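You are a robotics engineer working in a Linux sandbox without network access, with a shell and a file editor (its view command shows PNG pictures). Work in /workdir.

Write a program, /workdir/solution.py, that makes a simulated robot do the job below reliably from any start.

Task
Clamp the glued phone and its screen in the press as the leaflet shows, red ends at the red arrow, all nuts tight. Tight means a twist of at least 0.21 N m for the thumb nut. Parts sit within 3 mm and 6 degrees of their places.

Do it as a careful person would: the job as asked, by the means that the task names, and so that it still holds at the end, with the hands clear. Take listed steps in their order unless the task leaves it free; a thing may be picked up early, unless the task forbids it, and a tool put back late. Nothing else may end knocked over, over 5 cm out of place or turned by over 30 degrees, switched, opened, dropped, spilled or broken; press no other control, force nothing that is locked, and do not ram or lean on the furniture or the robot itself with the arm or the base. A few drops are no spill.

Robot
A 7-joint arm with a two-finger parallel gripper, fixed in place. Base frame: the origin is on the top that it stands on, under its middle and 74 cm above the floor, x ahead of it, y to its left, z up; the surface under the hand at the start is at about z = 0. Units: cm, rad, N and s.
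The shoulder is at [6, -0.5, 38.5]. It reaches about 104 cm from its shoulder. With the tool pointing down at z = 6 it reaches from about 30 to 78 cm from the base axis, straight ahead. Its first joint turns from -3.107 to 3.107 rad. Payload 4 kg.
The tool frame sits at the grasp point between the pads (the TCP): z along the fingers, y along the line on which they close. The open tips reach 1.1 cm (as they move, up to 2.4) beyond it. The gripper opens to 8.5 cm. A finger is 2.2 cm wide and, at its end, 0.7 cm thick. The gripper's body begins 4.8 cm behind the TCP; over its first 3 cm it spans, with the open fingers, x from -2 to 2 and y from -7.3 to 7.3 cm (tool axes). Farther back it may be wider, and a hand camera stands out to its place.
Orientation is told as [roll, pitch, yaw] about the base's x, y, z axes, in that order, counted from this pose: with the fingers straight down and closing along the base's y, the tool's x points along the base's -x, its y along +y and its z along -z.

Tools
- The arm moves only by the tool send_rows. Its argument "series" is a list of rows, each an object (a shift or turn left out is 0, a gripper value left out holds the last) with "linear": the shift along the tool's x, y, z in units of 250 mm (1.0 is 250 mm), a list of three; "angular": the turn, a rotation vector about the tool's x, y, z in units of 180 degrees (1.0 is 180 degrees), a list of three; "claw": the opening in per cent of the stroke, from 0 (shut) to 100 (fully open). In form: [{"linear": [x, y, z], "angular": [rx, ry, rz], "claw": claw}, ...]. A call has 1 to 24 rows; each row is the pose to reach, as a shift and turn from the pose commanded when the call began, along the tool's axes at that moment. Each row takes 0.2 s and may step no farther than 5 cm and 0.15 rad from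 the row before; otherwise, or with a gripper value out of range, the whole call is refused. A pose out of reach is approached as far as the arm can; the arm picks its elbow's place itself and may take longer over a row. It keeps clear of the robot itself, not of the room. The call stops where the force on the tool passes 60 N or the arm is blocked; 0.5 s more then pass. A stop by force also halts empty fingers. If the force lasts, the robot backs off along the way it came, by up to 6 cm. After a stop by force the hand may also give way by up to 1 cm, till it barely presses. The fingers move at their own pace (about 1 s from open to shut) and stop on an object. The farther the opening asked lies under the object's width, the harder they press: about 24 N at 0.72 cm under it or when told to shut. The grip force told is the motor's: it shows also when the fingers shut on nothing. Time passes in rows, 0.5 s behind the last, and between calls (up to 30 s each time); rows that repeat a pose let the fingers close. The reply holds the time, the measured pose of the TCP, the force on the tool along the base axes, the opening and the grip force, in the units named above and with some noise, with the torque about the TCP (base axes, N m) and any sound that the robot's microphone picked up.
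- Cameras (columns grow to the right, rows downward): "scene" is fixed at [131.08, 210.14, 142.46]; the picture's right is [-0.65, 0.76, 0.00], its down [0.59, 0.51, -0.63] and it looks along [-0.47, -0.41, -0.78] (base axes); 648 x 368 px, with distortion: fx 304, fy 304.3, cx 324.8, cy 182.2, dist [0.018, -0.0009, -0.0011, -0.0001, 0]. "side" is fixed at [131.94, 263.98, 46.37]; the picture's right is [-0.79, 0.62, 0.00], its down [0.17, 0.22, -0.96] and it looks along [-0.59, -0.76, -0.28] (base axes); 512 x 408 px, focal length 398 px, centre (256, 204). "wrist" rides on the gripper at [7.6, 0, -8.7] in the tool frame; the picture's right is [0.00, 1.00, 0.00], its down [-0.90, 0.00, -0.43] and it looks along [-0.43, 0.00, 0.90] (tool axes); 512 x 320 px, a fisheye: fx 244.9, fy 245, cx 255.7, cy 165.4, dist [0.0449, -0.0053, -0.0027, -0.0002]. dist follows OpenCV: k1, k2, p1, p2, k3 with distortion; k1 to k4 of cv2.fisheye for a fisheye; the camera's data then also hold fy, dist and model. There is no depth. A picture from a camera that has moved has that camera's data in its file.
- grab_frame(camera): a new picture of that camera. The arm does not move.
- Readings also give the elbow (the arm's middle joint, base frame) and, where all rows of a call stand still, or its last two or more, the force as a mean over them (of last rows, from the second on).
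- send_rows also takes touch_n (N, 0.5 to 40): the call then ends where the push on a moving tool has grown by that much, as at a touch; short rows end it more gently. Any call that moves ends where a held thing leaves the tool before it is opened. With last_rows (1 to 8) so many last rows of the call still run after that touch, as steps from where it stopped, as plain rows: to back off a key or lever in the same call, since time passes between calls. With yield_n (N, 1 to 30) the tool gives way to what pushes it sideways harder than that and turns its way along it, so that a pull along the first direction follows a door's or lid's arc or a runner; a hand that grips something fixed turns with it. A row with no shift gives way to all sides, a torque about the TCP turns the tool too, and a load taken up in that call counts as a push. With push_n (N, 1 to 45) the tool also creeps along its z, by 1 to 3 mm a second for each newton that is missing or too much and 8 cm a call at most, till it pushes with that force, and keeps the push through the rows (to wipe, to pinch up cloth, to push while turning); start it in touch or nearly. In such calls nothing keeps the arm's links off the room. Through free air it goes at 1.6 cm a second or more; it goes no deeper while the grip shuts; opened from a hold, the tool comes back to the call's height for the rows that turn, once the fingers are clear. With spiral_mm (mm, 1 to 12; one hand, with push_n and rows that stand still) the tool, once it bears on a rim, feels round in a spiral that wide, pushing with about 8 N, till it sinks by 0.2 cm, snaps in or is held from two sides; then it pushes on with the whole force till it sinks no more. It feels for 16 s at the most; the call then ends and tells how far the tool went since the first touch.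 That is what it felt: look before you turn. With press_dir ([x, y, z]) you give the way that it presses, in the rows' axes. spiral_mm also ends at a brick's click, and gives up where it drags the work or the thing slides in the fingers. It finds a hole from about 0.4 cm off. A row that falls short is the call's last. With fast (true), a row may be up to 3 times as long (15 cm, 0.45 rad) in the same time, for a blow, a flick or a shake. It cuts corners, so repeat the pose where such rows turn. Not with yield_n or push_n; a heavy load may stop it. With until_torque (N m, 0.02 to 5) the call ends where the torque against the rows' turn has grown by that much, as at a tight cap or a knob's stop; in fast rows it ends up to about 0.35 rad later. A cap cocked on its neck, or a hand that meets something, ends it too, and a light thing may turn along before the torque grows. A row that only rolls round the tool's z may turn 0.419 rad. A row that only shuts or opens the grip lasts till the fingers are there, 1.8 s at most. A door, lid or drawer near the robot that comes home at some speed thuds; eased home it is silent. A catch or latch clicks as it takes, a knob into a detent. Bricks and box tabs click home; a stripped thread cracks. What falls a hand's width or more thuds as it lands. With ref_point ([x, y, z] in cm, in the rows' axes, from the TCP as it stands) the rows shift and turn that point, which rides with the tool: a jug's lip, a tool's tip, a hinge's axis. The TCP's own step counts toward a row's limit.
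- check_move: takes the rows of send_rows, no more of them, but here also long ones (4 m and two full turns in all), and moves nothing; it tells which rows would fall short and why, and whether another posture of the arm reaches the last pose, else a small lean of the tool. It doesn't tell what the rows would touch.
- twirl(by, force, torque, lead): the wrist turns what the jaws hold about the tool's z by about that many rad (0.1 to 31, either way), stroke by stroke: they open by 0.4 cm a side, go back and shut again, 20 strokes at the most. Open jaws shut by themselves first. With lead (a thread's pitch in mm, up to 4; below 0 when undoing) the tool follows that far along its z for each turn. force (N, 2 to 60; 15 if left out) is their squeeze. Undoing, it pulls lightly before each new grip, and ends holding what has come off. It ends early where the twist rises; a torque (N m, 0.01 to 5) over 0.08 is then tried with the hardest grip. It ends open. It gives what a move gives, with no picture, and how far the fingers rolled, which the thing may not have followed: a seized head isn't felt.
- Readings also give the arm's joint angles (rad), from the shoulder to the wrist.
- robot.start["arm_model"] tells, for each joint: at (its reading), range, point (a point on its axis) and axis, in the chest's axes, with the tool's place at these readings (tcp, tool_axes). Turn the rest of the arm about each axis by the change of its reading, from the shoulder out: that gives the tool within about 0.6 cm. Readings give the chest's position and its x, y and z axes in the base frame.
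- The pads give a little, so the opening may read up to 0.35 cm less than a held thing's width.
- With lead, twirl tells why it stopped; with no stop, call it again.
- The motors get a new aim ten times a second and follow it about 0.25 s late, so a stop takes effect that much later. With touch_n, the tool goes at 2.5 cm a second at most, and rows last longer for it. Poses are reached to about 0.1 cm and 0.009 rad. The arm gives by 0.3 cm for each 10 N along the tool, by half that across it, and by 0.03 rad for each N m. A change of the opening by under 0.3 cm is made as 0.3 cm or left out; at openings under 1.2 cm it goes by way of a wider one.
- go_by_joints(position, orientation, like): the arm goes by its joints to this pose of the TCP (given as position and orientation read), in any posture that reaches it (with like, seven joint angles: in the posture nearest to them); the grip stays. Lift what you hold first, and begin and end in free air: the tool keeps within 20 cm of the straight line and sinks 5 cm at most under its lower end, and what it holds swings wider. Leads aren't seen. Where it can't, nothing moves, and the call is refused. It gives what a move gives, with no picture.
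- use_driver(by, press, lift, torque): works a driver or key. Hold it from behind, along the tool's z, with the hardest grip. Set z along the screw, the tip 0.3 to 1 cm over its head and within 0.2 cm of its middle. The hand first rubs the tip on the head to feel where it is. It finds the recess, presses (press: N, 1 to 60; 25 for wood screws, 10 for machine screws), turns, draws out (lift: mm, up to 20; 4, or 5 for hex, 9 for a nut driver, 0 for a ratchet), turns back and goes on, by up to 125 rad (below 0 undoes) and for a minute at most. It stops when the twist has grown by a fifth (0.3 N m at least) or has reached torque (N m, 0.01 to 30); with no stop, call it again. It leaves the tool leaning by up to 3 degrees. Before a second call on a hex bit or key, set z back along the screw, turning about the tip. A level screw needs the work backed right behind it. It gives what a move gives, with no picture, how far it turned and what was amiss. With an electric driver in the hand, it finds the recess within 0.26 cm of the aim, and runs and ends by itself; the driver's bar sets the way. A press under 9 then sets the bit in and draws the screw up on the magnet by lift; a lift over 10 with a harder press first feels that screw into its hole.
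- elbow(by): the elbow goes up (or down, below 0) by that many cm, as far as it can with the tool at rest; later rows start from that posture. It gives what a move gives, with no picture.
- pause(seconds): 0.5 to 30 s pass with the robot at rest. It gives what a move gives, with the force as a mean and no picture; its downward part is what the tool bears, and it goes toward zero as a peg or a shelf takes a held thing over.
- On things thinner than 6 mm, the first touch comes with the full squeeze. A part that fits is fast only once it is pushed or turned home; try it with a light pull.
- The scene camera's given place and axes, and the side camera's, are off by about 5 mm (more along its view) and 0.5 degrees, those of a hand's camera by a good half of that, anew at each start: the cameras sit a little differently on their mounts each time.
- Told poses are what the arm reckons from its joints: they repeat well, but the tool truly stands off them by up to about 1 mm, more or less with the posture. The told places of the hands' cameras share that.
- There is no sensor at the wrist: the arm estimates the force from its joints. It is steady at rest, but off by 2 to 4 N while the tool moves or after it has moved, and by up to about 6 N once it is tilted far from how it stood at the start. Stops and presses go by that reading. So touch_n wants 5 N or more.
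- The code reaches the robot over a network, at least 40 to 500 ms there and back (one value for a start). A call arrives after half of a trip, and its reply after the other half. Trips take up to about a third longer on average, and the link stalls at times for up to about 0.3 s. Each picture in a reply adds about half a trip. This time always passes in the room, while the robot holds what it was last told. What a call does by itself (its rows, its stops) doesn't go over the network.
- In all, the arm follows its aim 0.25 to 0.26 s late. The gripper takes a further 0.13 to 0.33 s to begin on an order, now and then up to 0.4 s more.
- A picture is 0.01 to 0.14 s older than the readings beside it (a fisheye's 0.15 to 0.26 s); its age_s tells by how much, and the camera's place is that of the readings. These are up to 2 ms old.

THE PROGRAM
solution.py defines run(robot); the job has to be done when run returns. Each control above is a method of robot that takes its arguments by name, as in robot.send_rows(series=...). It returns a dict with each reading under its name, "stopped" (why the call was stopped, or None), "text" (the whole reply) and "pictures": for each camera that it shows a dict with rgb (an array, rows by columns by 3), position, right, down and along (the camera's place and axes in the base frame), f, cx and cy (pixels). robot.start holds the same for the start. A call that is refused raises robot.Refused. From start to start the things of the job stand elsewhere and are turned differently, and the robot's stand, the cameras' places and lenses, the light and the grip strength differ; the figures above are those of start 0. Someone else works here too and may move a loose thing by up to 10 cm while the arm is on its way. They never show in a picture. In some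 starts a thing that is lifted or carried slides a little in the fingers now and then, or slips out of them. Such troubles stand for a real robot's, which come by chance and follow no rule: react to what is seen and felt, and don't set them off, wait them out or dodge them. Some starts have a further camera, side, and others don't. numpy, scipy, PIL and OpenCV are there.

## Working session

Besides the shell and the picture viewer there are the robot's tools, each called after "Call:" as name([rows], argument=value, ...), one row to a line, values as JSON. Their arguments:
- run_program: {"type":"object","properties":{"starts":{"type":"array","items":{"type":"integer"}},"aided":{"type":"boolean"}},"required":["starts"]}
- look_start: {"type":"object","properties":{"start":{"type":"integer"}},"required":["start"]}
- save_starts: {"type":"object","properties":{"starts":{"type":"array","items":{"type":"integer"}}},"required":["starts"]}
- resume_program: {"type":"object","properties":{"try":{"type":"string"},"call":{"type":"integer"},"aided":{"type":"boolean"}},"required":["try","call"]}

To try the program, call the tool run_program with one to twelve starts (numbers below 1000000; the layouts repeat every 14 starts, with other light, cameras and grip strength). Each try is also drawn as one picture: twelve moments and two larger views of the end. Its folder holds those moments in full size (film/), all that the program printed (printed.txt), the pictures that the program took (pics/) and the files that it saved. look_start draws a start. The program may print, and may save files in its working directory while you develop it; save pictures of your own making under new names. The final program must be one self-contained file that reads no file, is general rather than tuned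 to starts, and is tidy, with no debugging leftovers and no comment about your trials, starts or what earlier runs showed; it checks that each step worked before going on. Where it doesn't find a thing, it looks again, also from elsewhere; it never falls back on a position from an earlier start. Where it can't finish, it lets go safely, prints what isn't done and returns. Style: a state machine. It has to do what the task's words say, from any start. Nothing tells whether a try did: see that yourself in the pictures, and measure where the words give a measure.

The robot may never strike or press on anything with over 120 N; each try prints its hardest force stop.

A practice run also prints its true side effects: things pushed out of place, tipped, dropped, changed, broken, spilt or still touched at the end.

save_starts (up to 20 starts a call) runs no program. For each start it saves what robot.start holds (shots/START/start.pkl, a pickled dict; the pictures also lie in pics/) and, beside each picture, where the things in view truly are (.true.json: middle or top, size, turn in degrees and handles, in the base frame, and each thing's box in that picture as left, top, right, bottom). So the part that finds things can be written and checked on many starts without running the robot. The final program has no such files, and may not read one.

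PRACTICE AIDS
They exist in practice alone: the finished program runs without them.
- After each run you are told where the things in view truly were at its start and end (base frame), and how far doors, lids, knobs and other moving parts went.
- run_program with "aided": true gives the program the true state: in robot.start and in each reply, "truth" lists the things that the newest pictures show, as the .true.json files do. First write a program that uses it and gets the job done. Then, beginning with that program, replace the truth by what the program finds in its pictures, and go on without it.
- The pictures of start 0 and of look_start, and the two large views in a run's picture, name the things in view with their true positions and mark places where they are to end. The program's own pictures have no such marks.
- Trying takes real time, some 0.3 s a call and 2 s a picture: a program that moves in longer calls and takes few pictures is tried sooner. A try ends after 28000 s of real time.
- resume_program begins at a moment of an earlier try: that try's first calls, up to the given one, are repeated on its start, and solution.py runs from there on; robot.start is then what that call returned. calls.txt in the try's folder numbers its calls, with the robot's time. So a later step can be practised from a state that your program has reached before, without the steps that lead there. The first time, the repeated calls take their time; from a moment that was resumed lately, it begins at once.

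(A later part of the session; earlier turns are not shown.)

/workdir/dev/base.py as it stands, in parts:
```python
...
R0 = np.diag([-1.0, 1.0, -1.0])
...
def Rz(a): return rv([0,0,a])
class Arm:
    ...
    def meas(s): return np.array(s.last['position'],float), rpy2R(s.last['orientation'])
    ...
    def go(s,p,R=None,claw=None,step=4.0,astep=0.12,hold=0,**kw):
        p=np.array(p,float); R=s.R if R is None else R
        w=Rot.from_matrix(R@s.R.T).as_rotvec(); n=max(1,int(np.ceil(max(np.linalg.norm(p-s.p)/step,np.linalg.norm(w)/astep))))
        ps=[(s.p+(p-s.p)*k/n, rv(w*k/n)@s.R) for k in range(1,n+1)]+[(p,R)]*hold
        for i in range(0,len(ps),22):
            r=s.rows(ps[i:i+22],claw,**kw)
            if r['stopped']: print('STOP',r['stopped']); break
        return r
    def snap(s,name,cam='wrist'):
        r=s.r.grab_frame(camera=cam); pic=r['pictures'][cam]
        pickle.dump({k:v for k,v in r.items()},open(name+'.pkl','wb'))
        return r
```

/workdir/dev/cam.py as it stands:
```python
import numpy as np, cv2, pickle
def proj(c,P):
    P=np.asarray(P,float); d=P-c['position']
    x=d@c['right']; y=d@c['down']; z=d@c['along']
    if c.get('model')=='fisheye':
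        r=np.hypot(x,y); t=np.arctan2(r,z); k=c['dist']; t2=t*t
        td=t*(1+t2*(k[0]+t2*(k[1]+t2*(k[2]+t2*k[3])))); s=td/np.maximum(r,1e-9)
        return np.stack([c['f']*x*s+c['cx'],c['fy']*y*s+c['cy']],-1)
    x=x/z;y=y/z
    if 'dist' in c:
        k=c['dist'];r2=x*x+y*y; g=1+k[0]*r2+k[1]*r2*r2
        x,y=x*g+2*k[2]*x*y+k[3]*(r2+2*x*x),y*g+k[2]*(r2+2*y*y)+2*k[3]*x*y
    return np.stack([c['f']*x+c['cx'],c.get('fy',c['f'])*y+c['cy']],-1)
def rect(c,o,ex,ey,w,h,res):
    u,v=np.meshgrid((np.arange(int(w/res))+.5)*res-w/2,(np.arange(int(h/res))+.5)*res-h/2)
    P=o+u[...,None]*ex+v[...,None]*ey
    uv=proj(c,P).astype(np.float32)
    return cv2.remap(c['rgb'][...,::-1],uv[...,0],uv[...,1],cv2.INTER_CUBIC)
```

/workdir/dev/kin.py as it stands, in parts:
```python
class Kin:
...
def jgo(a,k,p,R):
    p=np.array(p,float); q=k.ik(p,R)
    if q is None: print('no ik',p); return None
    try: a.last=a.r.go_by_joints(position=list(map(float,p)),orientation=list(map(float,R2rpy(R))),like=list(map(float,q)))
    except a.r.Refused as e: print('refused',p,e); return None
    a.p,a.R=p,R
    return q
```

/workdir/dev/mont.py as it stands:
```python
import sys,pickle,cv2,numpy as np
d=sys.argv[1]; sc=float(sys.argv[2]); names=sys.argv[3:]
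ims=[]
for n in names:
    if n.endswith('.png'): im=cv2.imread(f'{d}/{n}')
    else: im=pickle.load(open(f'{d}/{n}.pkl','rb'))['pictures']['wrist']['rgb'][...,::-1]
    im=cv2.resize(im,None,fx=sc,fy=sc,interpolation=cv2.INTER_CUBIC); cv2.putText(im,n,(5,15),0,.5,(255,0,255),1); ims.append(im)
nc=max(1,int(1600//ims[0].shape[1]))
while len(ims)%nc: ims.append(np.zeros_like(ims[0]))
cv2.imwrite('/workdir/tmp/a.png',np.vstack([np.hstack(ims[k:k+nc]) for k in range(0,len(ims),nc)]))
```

View /workdir/tmp/a.png

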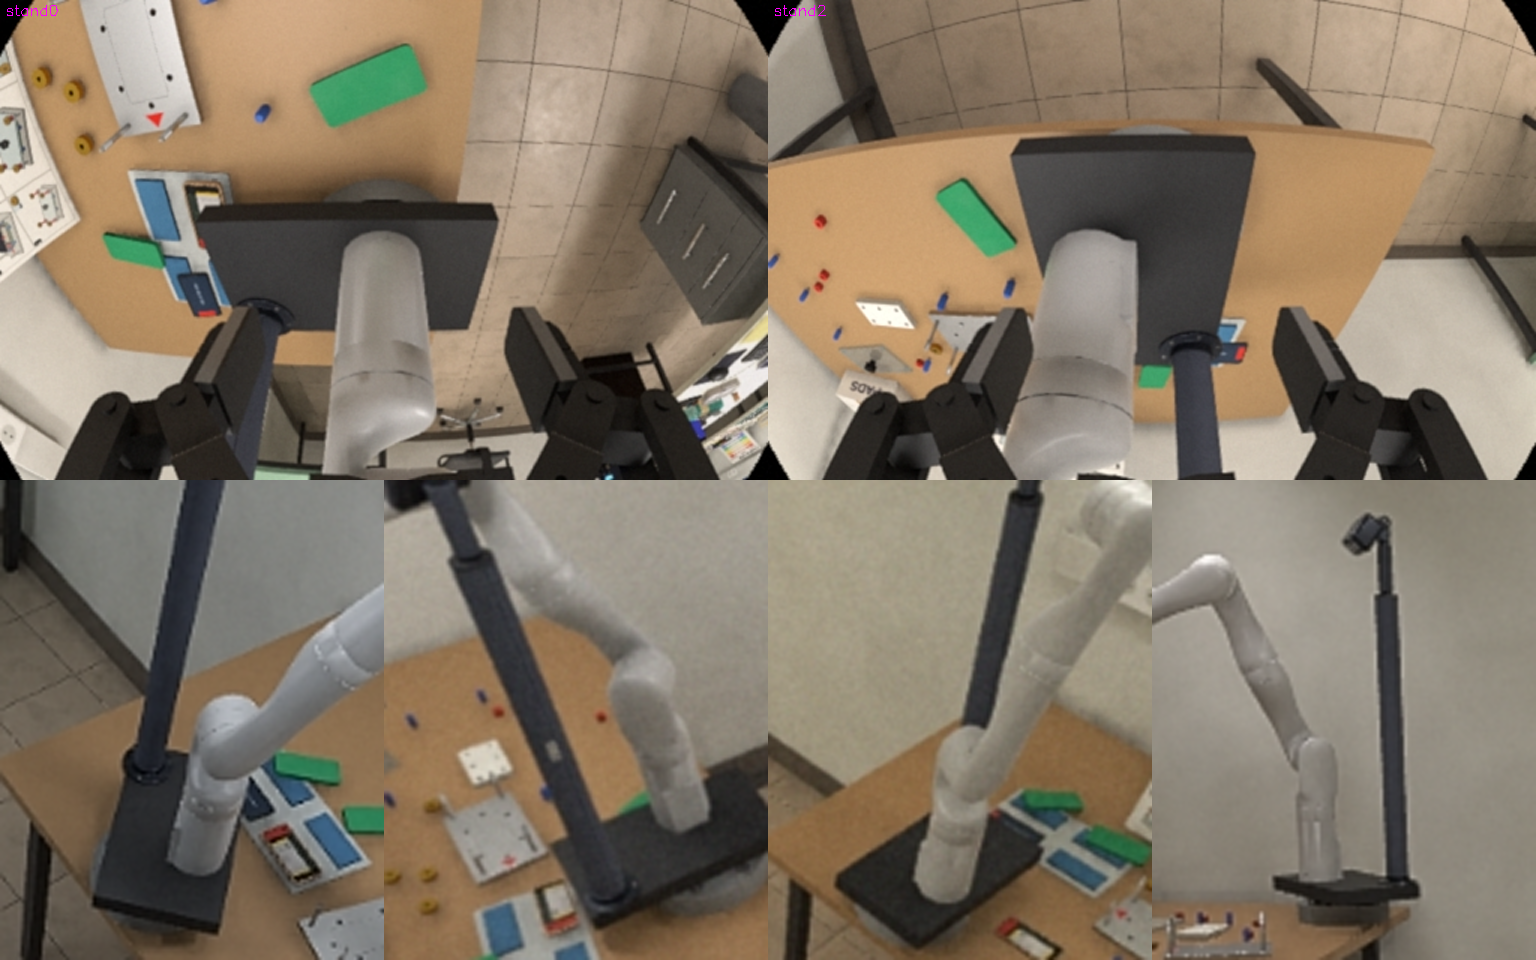

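```bash
cd /workdir; cat >> dev/cam.py <<'EOF'
def ray(c,uv):
    uv=np.asarray(uv,float); x=(uv[...,0]-c['cx'])/c['f']; y=(uv[...,1]-c['cy'])/c.get('fy',c['f'])
    if c.get('model')=='fisheye':
        td=np.hypot(x,y); t=td.copy(); k=c['dist']
        for _ in range(8):
            t2=t*t; t=td/(1+t2*(k[0]+t2*(k[1]+t2*(k[2]+t2*k[3]))))
        s=np.sin(t)/np.maximum(td,1e-9); x,y,z=x*s,y*s,np.cos(t)
    else: z=np.ones_like(x)
    d=x[...,None]*c['right']+y[...,None]*c['down']+z[...,None]*c['along']
    return d/np.linalg.norm(d,axis=-1,keepdims=True)
def onz(c,uv,z):
    d=ray(c,uv); return c['position']+d*((z-c['position'][2])/d[...,2])[...,None]
def load(p): return pickle.load(open(p,'rb'))['pictures']['wrist']
from scipy.spatial.transform import Rotation as Rot
def corr(c,x):
    M=np.stack([c['right'],c['down'],c['along']],1); M=Rot.from_matrix(M).as_matrix(); N=M@Rot.from_rotvec(x[3:6]).as_matrix()
    d=dict(c); d['position']=c['position']+M@x[:3]; d['right'],d['down'],d['along']=N.T
    return d
EOF
cat > /tmp/t.py <<'EOF'
import sys; sys.path.insert(0,'dev')
from cam import *
from scipy.optimize import least_squares
np.set_printoptions(precision=3,suppress=True)
cs=[load(f'runs/003_start8/base{i}.pkl') for i in range(5)]
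print(pickle.load(open('runs/003_start8/base0.pkl','rb')).keys())
g={0:[(378,141),(321,190),(438,186),(329,311),(440,307),(385,350)],
1:[(1256,246),(1086+0,194),(1211,190),(1092,307),(1212,303),(1045,254)],}
H0=onz(cs[0],np.array(g[0])/1.5,1.2); print(H0)
obs=[]
for i,c in enumerate(cs):
    gr=c['rgb'].astype(float).mean(2)
    for j,P in enumerate(H0):
        uv=proj(c,P); u,v=np.round(uv).astype(int)
        w=gr[v-14:v+15,u-14:u+15]; w=cv2.GaussianBlur(w,(0,0),1.5); dv,du=np.unravel_index(w.argmin(),w.shape); u+=du-14; v+=dv-14
        w=gr[v-8:v+9,u-8:u+9]; bg=np.median(w); m=np.clip((bg-w)/(bg-w.min())*1.5-.3,0,1)
        yy,xx=np.mgrid[v-8:v+9,u-8:u+9]; obs.append((i,j,(m*xx).sum()/m.sum(),(m*yy).sum()/m.sum(),m.sum()))
obs=np.array(obs)
def res(x):
    H=x[6:].reshape(6,3); return np.concatenate([proj(corr(cs[int(i)],x),H[int(j)])-[u,v] for i,j,u,v,_ in obs])
s=least_squares(res,np.r_[np.zeros(6),H0.ravel()],loss='soft_l1',f_scale=.3)
print(s.x[:6]); H=s.x[6:].reshape(6,3); print(H); print(s.fun.reshape(5,-1))
cen=H.mean(0); e=H[0]-H[5]; yaw=np.arctan2(e[1],e[0]); print(cen,np.degrees(yaw)); Rb=Rot.from_rotvec([0,0,yaw]).as_matrix(); print((H-cen)@Rb)
pickle.dump((s.x[:6],cen,Rb),open('tmp/cal8.pkl','wb'))
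ims=[rect(corr(c,s.x),cen,Rb[:,0],-Rb[:,1],26,16,1/30) for c in cs[:4]]
im=np.vstack([np.hstack(ims[:2]),np.hstack(ims[2:])]); cv2.imwrite('tmp/a.png',im)
EOF
python3 /tmp/t.py
```

```text
dict_keys(['stopped', 'text', 'taken', 'truth', 'pictures'])
[[37.669 28.813  1.2  ]
 [34.544 32.463  1.2  ]
 [34.827 24.958  1.2  ]
 [26.5   32.083  1.2  ]
 [26.813 24.618  1.2  ]
 [23.697 28.297  1.2  ]]
[-0.084 -0.07   0.202 -0.004  0.008 -0.001]
[[37.587 28.707  1.377]
 [34.507 32.267  1.387]
 [34.786 24.906  1.362]
 [26.594 31.952  1.383]
 [26.889 24.595  1.365]
 [23.973 28.151  1.881]]
[[ 0.082  0.001  0.04   0.069 -0.002  0.082 -0.039 -0.001 -0.029 -0.056
   0.167  0.52 ]
 [ 0.101 -0.073 -0.02  -0.05   0.06   0.143  0.033 -0.259 -0.116 -0.039
   0.217  0.907]
 [ 0.068 -0.076 -0.032 -0.115  0.103 -0.096  0.092 -0.138  0.054 -0.161
  -0.016  0.36 ]
 [-0.157  0.039 -0.047 -0.009 -0.183 -0.016  0.107 -0.042 -0.01   0.033
  -0.082 -0.069]
 [ 0.074 -0.026  0.001  0.03  -0.095 -0.013  0.042  0.111 -0.09   0.007
  -6.451 -0.165]]
[30.723 28.43   1.459] 2.3377964531922317
[[ 6.87  -0.003 -0.082]
 [ 3.937  3.679 -0.072]
 [ 3.916 -3.686 -0.097]
 [-3.981  3.688 -0.076]
 [-3.987 -3.675 -0.094]
 [-6.756 -0.003  0.422]]
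```

View /workdir/tmp/a.png

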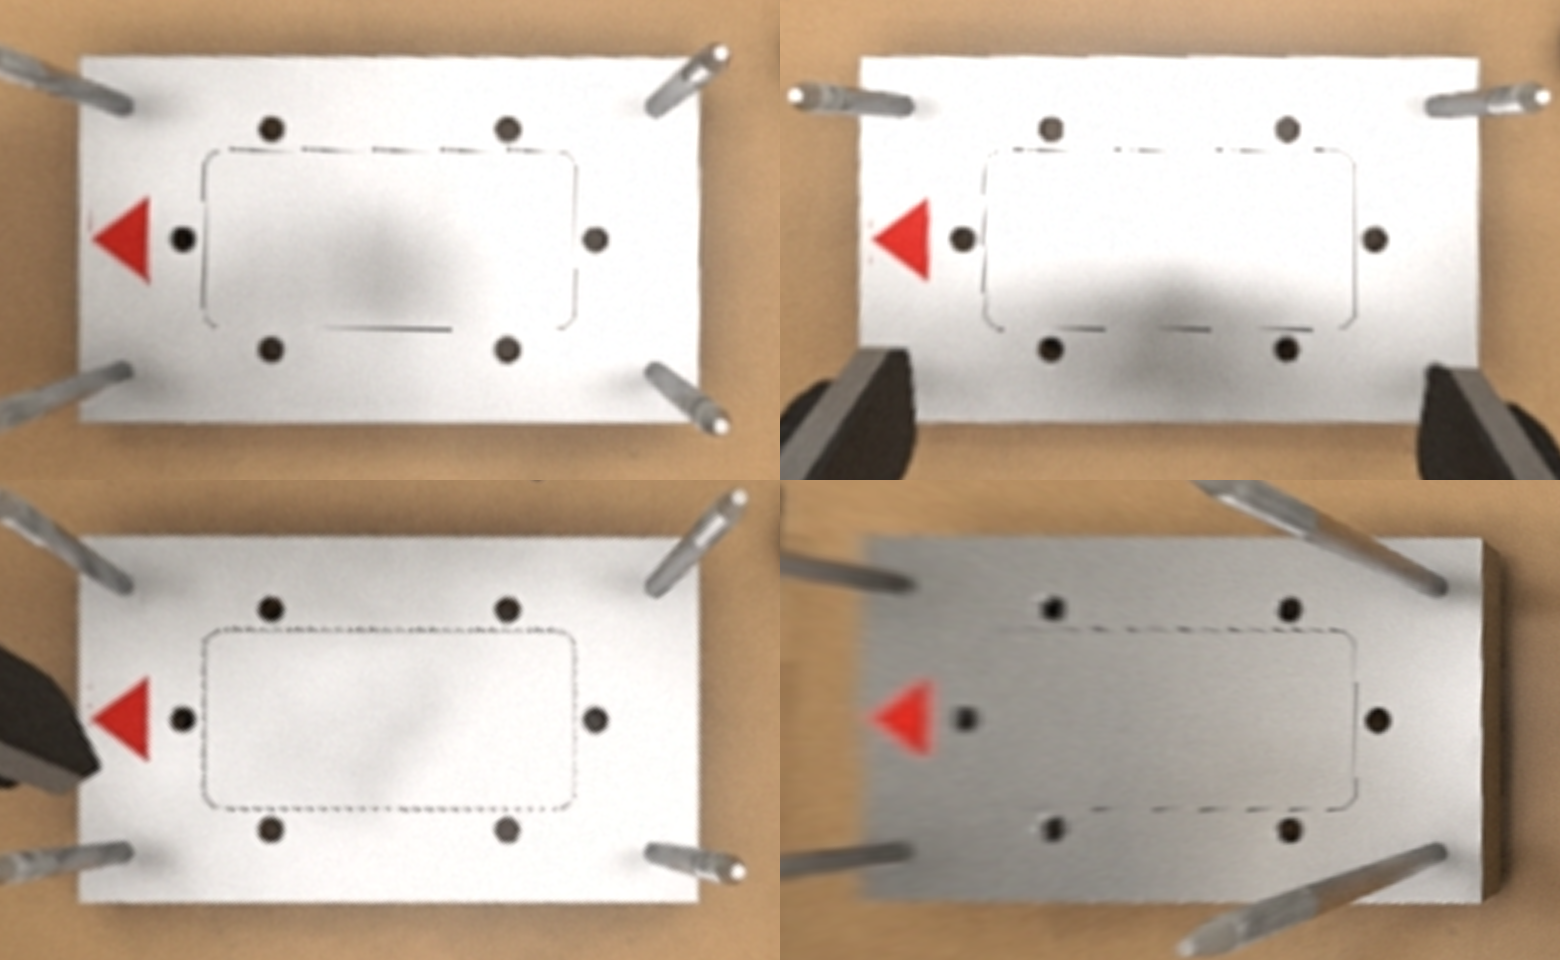

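```bash
cd /workdir; python3 - <<'EOF'
s=open('/tmp/t.py').read()
s=s.replace("obs=np.array(obs)","obs=np.array([o for o in obs if not (o[0]>=3 and o[1]==5)])").replace("print(s.fun.reshape(5,-1))","print(s.fun.std())")
s=s[:s.index('ims=[rect')]
s+='''
C=[corr(c,s.x) for c in cs]
def tri(l):
    A=np.zeros((3,3));b=np.zeros(3)
    for c,uv in l:
        d=ray(c,(np.array(uv)+.5)/1.5-.5); M=np.eye(3)-np.outer(d,d); A+=M;b+=M@c['position']
    return np.linalg.solve(A,b)
# outline
for c in C[:3]:
    im=rect(c,cen,Rb[:,0],-Rb[:,1],26,16,1/100).astype(float)[...,0]
    def edge(p):
        g=np.gradient(cv2.GaussianBlur(p[None],(0,0),3)[0]); return (g[:400].argmax()+.5-len(p)/2)/100,(len(p)-400+g[-400:].argmin()+.5-len(p)/2)/100
    print(edge(im[:,1000:1600].mean(1)),edge(im[550:620].mean(0)))
for name in ('stand0','stand2'):
    c=corr(load(f'runs/003_start8/{name}.pkl'),s.x); C.append(c)
for a,b in (((497,220),(1013-768,154)),((468,329),(1254-768,152))):
    print(tri([(C[5],a),(C[6],b)]))
print('bottom corner',tri([(C[5],(493,204)),(C[6],(1018-768,141))]))
print('left corner',onz(C[5],np.array([198,221])/1.5,10),'mast',tri([(C[5],(264,315)),(C[6],(1191-768,346))]))
ims=[rect(c,np.array([0,5,10.]),np.array([1,0,0]),np.array([0,-1,0]),50,50,1/15) for c in C[5:]]
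im=np.hstack(ims)
for k in range(0,750,75):
    im[k,:]=255; im[:,k]=255; im[:,750+k]=255
cv2.imwrite('tmp/a.png',im)
'''
open('/tmp/t2.py','w').write(s)
EOF
python3 /tmp/t2.py
```

```text
dict_keys(['stopped', 'text', 'taken', 'truth', 'pictures'])
[[37.669 28.813  1.2  ]
 [34.544 32.463  1.2  ]
 [34.827 24.958  1.2  ]
 [26.5   32.083  1.2  ]
 [26.813 24.618  1.2  ]
 [23.697 28.297  1.2  ]]
[-0.127 -0.222  0.22  -0.01   0.01  -0.   ]
[[37.592 28.708  1.345]
 [34.51  32.266  1.371]
 [34.79  24.908  1.337]
 [26.606 31.949  1.411]
 [26.894 24.598  1.377]
 [23.815 28.17   1.409]]
0.06078127738756743
[30.701 28.433  1.375] 2.2376082708916964
[[ 6.896  0.006 -0.03 ]
 [ 3.956  3.681 -0.004]
 [ 3.948 -3.682 -0.038]
 [-3.955  3.673  0.036]
 [-3.954 -3.684  0.002]
 [-6.891  0.006  0.034]]
(np.float64(-6.105), np.float64(6.105)) (np.float64(-10.385), np.float64(10.355))
(np.float64(-6.115), np.float64(6.125)) (np.float64(-10.345), np.float64(10.355))
(np.float64(-6.125), np.float64(6.105)) (np.float64(-10.415), np.float64(10.335))
[ 11.703 -12.867   9.902]
[ -8.655 -13.118  10.387]
bottom corner [ 12.025 -12.9     7.402]
left corner [11.773 21.    10.   ] mast [-5.873 16.892  9.915]
```

View /workdir/tmp/a.png

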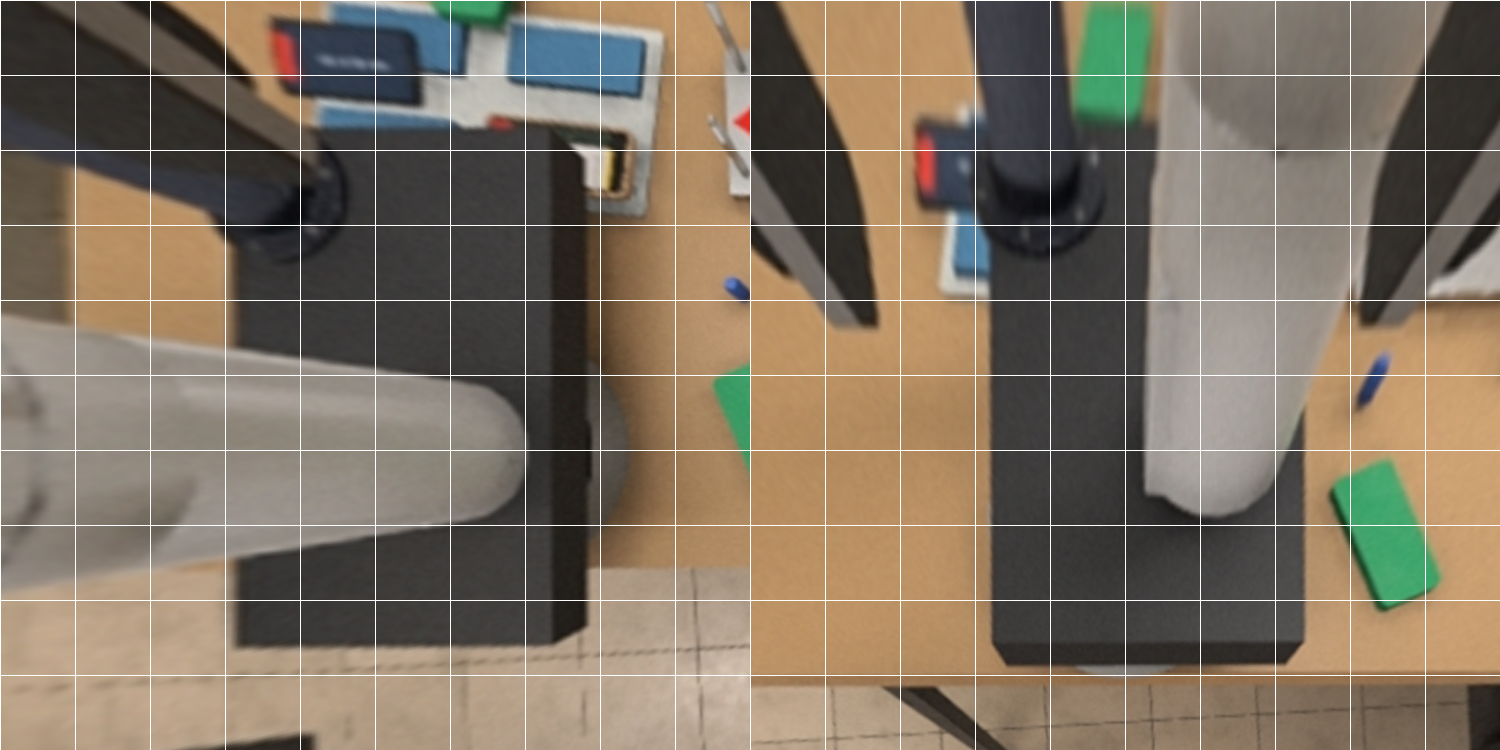

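```bash
cd /workdir
cat shots/12/pics/000_scene.json shots/12/pics/000_side.json; cat dev/base.py dev/kin.py > solution.py; cat >> solution.py <<'EOF'
def run(robot):
    a=Arm(robot); k=Kin(robot.start); pi=np.pi
    c=robot.start['pictures']['scene']; print(c['position'],c['along'])
    P=c['position']+c['along']*42+c['down']*8; print(P)
    h=math.atan2(c['along'][1],c['along'][0])
    n=0
    for yaw,claw in ((h+pi,100),(h+pi,0),(h+pi/2,100),(h-pi/2,100),(h,30)):
        q=jgo(a,k,P,Rz(yaw)@R0)
        if q is None: continue
        a.go(P,claw=claw,hold=5); a.snap(f'g{n}','scene'); a.snap(f'w{n}'); pickle.dump(a.meas(),open(f'p{n}.pkl','wb')); n+=1
    T=np.array([38,-30,10.]); jgo(a,k,T,Rz(pi-.7)@R0)
    for claw in (100,80,60,40,20,0):
        r=a.go([38,-30,3.2],claw=claw,hold=5); o=r['opening']
        r=a.go([38,-30,0],step=.2,touch_n=6); print(claw,o,r['position'],r['contact_force'],r['stopped'])
        r=robot.pause(seconds=.5); print('   ',r['position'],r['contact_force'])
    print(r['text'])
    a.go([38,-30,6])
    for d in ([-25,25,0],[-20,10,0],[50,0,0]):
        r=robot.check_move(series=[{'linear':list(map(float,a.R.T@np.array(d)/25*f))} for f in (.25,.5,.75,1)]); print(r)
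EOF
```

```text
{"position": [22.18, -49.85, 71.79], "right": [0.6537, -0.7568, 0.0], "down": [-0.562, -0.4854, -0.6697], "along": [0.5068, 0.4378, -0.7426], "f": 262.0, "cx": 324.8, "cy": 182.2, "fy": 262.3, "dist": [0.018, -0.0009, -0.0011, -0.0001, 0], "model": "radial", "age_s": 0.052}{"position": [-125.44, 164.29, 104.14], "right": [-0.9504, -0.311, 0.0], "down": [-0.1308, 0.3998, -0.9072], "along": [0.2822, -0.8622, -0.4206], "f": 340.2, "cx": 256.0, "cy": 204.0, "age_s": 0.094}
```

Call:
run_program(starts=[12])

```text
start 12: the program ran to its end; ended at 68 s after 39 calls; force stops 0; side effects: none; picture: runs/004_start12/film.png
truly, at the start (base frame, cm): press base middle [48.8, -10.6, 4.1], turned -45.0 degrees; silicone pad middle [42.8, 20.1, 0.5], turned 118.0 degrees; glued phone middle [35.1, 10.7, 1.6], turned 139.0 degrees; new screen middle [20.2, 19.8, 1.3], turned 135.0 degrees; silicone pad middle [22.3, -16.9, 0.5], turned -42.0 degrees; clear press plate middle [82.7, -27.5, 1.9], turned 122.0 degrees; stop peg middle [62.0, -6.3, 1.9], turned 71.0 degrees; stop peg middle [40.1, -17.2, 1.9], turned -53.0 degrees; stop peg middle [63.4, -9.7, 1.9], turned 107.0 degrees; stop peg middle [77.4, -12.0, 1.9], turned 44.0 degrees; stop peg middle [84.4, -46.2, 1.9], turned -82.0 degrees; stop peg middle [55.0, -43.9, 1.9], turned 82.0 degrees; spring bush middle [73.4, -43.5, 0.7], turned 136.0 degrees; spring bush middle [61.0, -57.2, 0.7], turned -33.0 degrees; spring bush middle [67.1, -7.2, 0.7], turned -4.0 degrees; spring bush middle [59.5, -46.8, 0.7], turned -106.0 degrees
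truly, at the end (base frame, cm): press base middle [48.8, -10.6, 4.1], turned -45.0 degrees; silicone pad middle [42.8, 20.1, 0.5], turned 118.0 degrees; glued phone middle [35.1, 10.7, 1.6], turned 139.0 degrees; new screen middle [20.2, 19.8, 1.3], turned 135.0 degrees; silicone pad middle [22.3, -16.9, 0.5], turned -42.0 degrees; clear press plate middle [82.7, -27.5, 1.9], turned 122.0 degrees; stop peg middle [40.1, -17.2, 1.9], turned -53.0 degrees; stop peg middle [77.4, -12.0, 1.9], turned 44.0 degrees; stop peg middle [84.4, -46.2, 1.9], turned -82.0 degrees; stop peg middle [55.0, -43.9, 1.9], turned 82.0 degrees; spring bush middle [73.4, -43.5, 0.7], turned 136.0 degrees; spring bush middle [61.0, -57.2, 0.7], turned -33.0 degrees; spring bush middle [67.1, -7.2, 0.7], turned -4.0 degrees; spring bush middle [59.5, -46.8, 0.7], turned -106.0 degrees; thumb nut middle [51.4, 11.4, 0.8], turned -157.0 degrees; thumb nut middle [52.3, 2.3, 0.8], turned 154.0 degrees
anded pose now lies on the row's line, as far along as the tool got
    [38.02, -30.04, 2.06] [0.6, 0.1, 0.4]
STOP stopped in row 7: the force on the tool changed by as much as was asked; the commanded pose now lies on the row's line, as far along as the tool got
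40 3.44 [37.96, -29.95, 2.31] [0.3, -1.2, 1.2] stopped in row 7: the force on the tool changed by as much as was asked; the commanded pose now lies on the row's line, as far along as the tool got
    [37.95, -29.94, 2.31] [0.3, -1.2, 0.9]
STOP stopped in row 7: the force on the tool changed by as much as was asked; the commanded pose now lies on the row's line, as far along as the tool got
20 1.72 [37.99, -30.01, 2.4] [1.3, -2.1, 2.3] stopped in row 7: the force on the tool changed by as much as was asked; the commanded pose now lies on the row's line, as far along as the tool got
    [38.0, -30.02, 2.4] [1.4, -2.2, 1.9]
STOP stopped in row 7: the force on the tool changed by as much as was asked; the commanded pose now lies on the row's line, as far along as the tool got
0 0.0 [38.0, -29.95, 2.39] [0.0, 0.9, 0.7] stopped in row 7: the force on the tool changed by as much as was asked; the commanded pose now lies on the row's line, as far along as the tool got
    [38.05, -30.01, 2.39] [0.7, 0.5, 0.1]
time_s: 67.0
position: [38.05, -30.01, 2.39]
orientation: [0.0, -0.002, 2.442]
contact_force: [0.7, 0.5, 0.1]
mean force: [0.5, 0.5, 0.22]
ft_torque: [0.04, 0.13, 0.09]
opening: 0.0
grasp_force: 18.7
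joint angles: [-0.752, 0.942, 0.003, 1.878, -0.009, 0.321, 0.065]
elbow: [30.5, -23.71, 63.19]
chest position: [-0.0, -0.0, 38.48]
chest axes: [[1.0, 0.0, 0.0], [0.0, 1.0, 0.0], [0.0, 0.0, 1.0]]
{'stopped': None, 'text': 'would fall short: row 3, 4 (row 3: joint 4 at its end (1 is at the shoulder); short by 6.7 cm and 0.0 rad; no clear posture reaches the last pose from here)', 'would fall short': 'row 3, 4 (row 3: joint 4 at its end (1 is at the shoulder); short by 6.7 cm and 0.0 rad; no clear posture reaches the last pose from here)', 'pictures': {}}
{'stopped': None, 'text': 'every row is in reach', 'every row is in reach': '', 'pictures': {}}
{'stopped': None, 'text': 'would fall short: row 3, 4 (row 3: joint 4 at its end (1 is at the shoulder); short by 2.2 cm and 0.0 rad; no clear posture reaches the last pose from here)', 'would fall short': 'row 3, 4 (row 3: joint 4 at its end (1 is at the shoulder); short by 2.2 cm and 0.0 rad; no clear posture reaches the last pose from here)', 'pictures': {}}
```

```bash
cd /workdir; grep -v STOP runs/004_start12/printed.txt | cut -c1-90 | head -16; python3 -c "
import sys; sys.path.insert(0,'dev')
from cam import *
ims=[];ws=[]
import os
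for n in range(5):
    if not os.path.exists(f'runs/004_start12/g{n}.pkl'): continue
    c=pickle.load(open(f'runs/004_start12/g{n}.pkl','rb'))['pictures']['scene']; p,R=pickle.load(open(f'runs/004_start12/p{n}.pkl','rb'))
    h=c['right']; im=rect(c,p+[0,0,9],h,np.array([0,0,-1.]),26,26,1/20)
    for k in range(0,520,40): im[k,::3]=(0,255,255); im[::3,k+20]=(0,255,255)
    ims.append(im); ws.append(cv2.resize(load(f'runs/004_start12/w{n}.pkl')['rgb'][...,::-1],(520,325)))
while len(ims)<6: ims.append(np.zeros_like(ims[0]))
cv2.imwrite('tmp/a.png',np.vstack([np.hstack(ims[:3]),np.hstack(ims[3:]),np.hstack([ws[0],ws[1],ws[-1]])]))
"
```

```text
[ 22.18 -49.85  71.79] [ 0.5068  0.4378 -0.7426]
[ 38.9696 -35.3456  35.2432]
no ik [ 38.9696 -35.3456  35.2432]
100 8.53 [37.96, -29.99, 1.08] [0.0, -0.4, 1.7] stopped in row 12: the force on the tool c
    [37.96, -29.99, 1.08] [0.0, -0.4, 1.5]
80 6.85 [38.03, -30.02, 1.68] [-0.5, -0.6, 1.9] stopped in row 9: the force on the tool ch
    [38.03, -30.02, 1.68] [-0.5, -0.7, 1.7]
60 5.12 [38.02, -30.04, 2.06] [0.5, 0.2, 0.8] stopped in row 9: the force on the tool chan
    [38.02, -30.04, 2.06] [0.6, 0.1, 0.4]
40 3.44 [37.96, -29.95, 2.31] [0.3, -1.2, 1.2] stopped in row 7: the force on the tool cha
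    [37.95, -29.94, 2.31] [0.3, -1.2, 0.9]
20 1.72 [37.99, -30.01, 2.4] [1.3, -2.1, 2.3] stopped in row 7: the force on the tool chan
    [38.0, -30.02, 2.4] [1.4, -2.2, 1.9]
0 0.0 [38.0, -29.95, 2.39] [0.0, 0.9, 0.7] stopped in row 7: the force on the tool changed
    [38.05, -30.01, 2.39] [0.7, 0.5, 0.1]
time_s: 67.0
```

View /workdir/tmp/a.png

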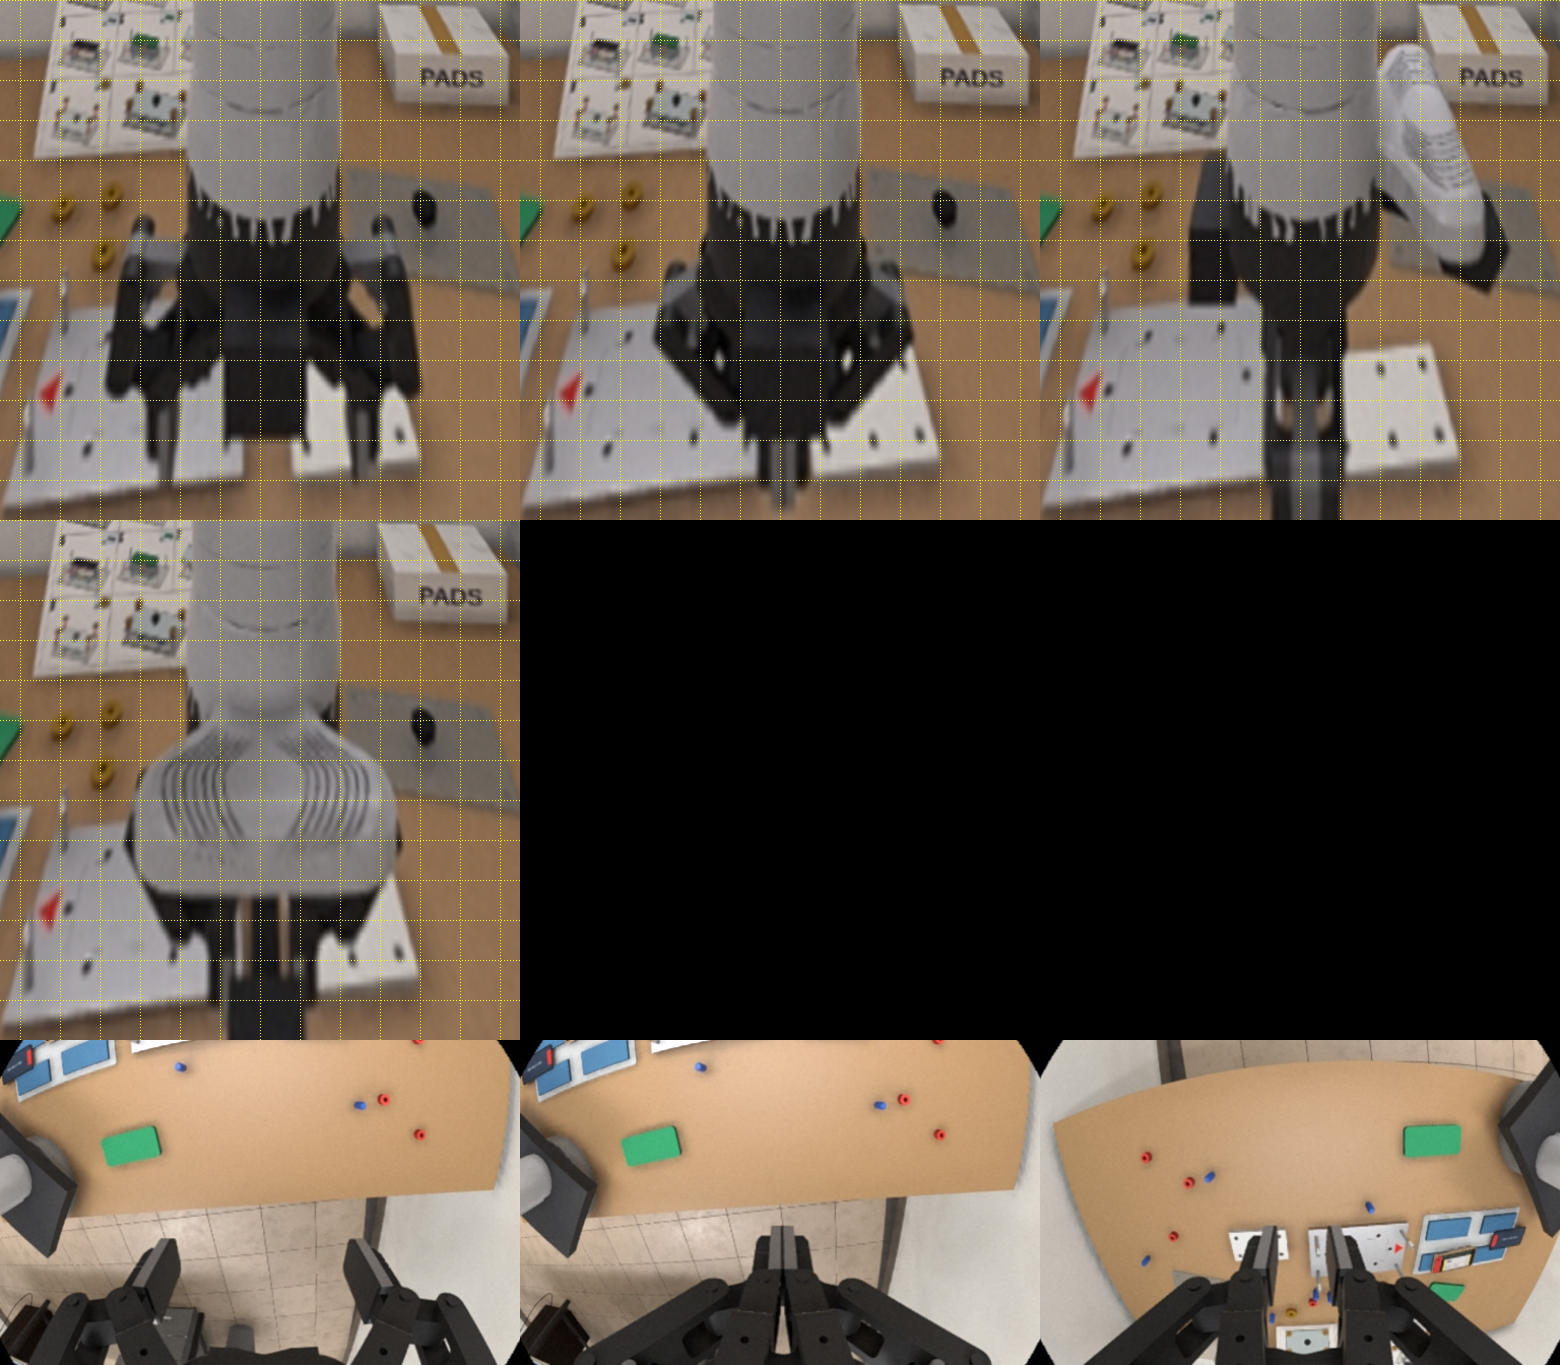

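```bash
cd /workdir
cat dev/base.py dev/kin.py > solution.py; cat >> solution.py <<'EOF'
def run(robot):
    a=Arm(robot); k=Kin(robot.start); pi=np.pi
    c=robot.start['pictures']['scene']
    P=c['position']+c['along']*36
    z=c['down']; n=0
    for xx,claw in ((c['right'],100),(-c['right'],0),(c['along'],100),(c['along'],45),(c['along'],0),(-c['along'],45)):
      for z in (c['down'],):
        R=np.stack([xx,np.cross(z,xx),z],1); R=Rot.from_matrix(R).as_matrix(); p=P+z*9
        q=jgo(a,k,p,R)
        if q is None: continue
        a.go(p,claw=claw,hold=5); a.snap(f'g{n}','scene');  pickle.dump(a.meas(),open(f'p{n}.pkl','wb')); n+=1
EOF
```

```text
(no output)
```

Call:
run_program(starts=[12], aided=true)

```text
start 12: the program ran to its end; ended at 54 s after 18 calls; force stops 0; side effects: none; picture: runs/005_start12/film.png
truly, at the start (base frame, cm): press base middle [48.8, -10.6, 4.1], turned -45.0 degrees; silicone pad middle [42.8, 20.1, 0.5], turned 118.0 degrees; glued phone middle [35.1, 10.7, 1.6], turned 139.0 degrees; new screen middle [20.2, 19.8, 1.3], turned 135.0 degrees; silicone pad middle [22.3, -16.9, 0.5], turned -42.0 degrees; clear press plate middle [82.7, -27.5, 1.9], turned 122.0 degrees; stop peg middle [62.0, -6.3, 1.9], turned 71.0 degrees; stop peg middle [40.1, -17.2, 1.9], turned -53.0 degrees; stop peg middle [63.4, -9.7, 1.9], turned 107.0 degrees; stop peg middle [77.4, -12.0, 1.9], turned 44.0 degrees; stop peg middle [84.4, -46.2, 1.9], turned -82.0 degrees; stop peg middle [55.0, -43.9, 1.9], turned 82.0 degrees; spring bush middle [73.4, -43.5, 0.7], turned 136.0 degrees; spring bush middle [61.0, -57.2, 0.7], turned -33.0 degrees; spring bush middle [67.1, -7.2, 0.7], turned -4.0 degrees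; spring bush middle [59.5, -46.8, 0.7], turned -106.0 degrees
truly, at the end (base frame, cm): press base middle [48.8, -10.6, 4.1], turned -45.0 degrees; silicone pad middle [42.8, 20.1, 0.5], turned 118.0 degrees; glued phone middle [35.1, 10.7, 1.6], turned 139.0 degrees; new screen middle [20.2, 19.8, 1.3], turned 135.0 degrees; silicone pad middle [22.3, -16.9, 0.5], turned -42.0 degrees; clear press plate middle [82.7, -27.5, 1.9], turned 122.0 degrees; stop peg middle [40.1, -17.2, 1.9], turned -53.0 degrees; stop peg middle [84.4, -46.2, 1.9], turned -82.0 degrees; stop peg middle [55.0, -43.9, 1.9], turned 82.0 degrees; spring bush middle [73.4, -43.5, 0.7], turned 136.0 degrees; spring bush middle [61.0, -57.2, 0.7], turned -33.0 degrees; spring bush middle [59.5, -46.8, 0.7], turned -106.0 degrees; thumb nut middle [51.4, 11.4, 0.8], turned -157.0 degrees; thumb nut middle [52.3, 2.3, 0.8], turned 154.0 degrees; thumb nut middle [56.6, 7.6, 0.8], turned 171.0 degrees
```

```bash
cd /workdir; python3 -c "
import sys; sys.path.insert(0,'dev')
from cam import *
ims=[]
import os
for n in range(6):
    c=pickle.load(open(f'runs/005_start12/g{n}.pkl','rb'))['pictures']['scene']; p,R=pickle.load(open(f'runs/005_start12/p{n}.pkl','rb'))
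    c['rgb']=(255*(c['rgb']/255.)**.6).astype(np.uint8)
    im=rect(c,p-R[:,2]*10,c['right'],R[:,2],26,26,1/20)
    for k in range(0,520,40): im[k+20,::3]=(0,255,255); im[::3,k+20]=(0,255,255)
    im[460,:]=(0,0,255); im[:,260]=(0,0,255)
    ims.append(im)
cv2.imwrite('tmp/a.png',np.vstack([np.hstack(ims[:3]),np.hstack(ims[3:])]))
"
```

```text
(no output)
```

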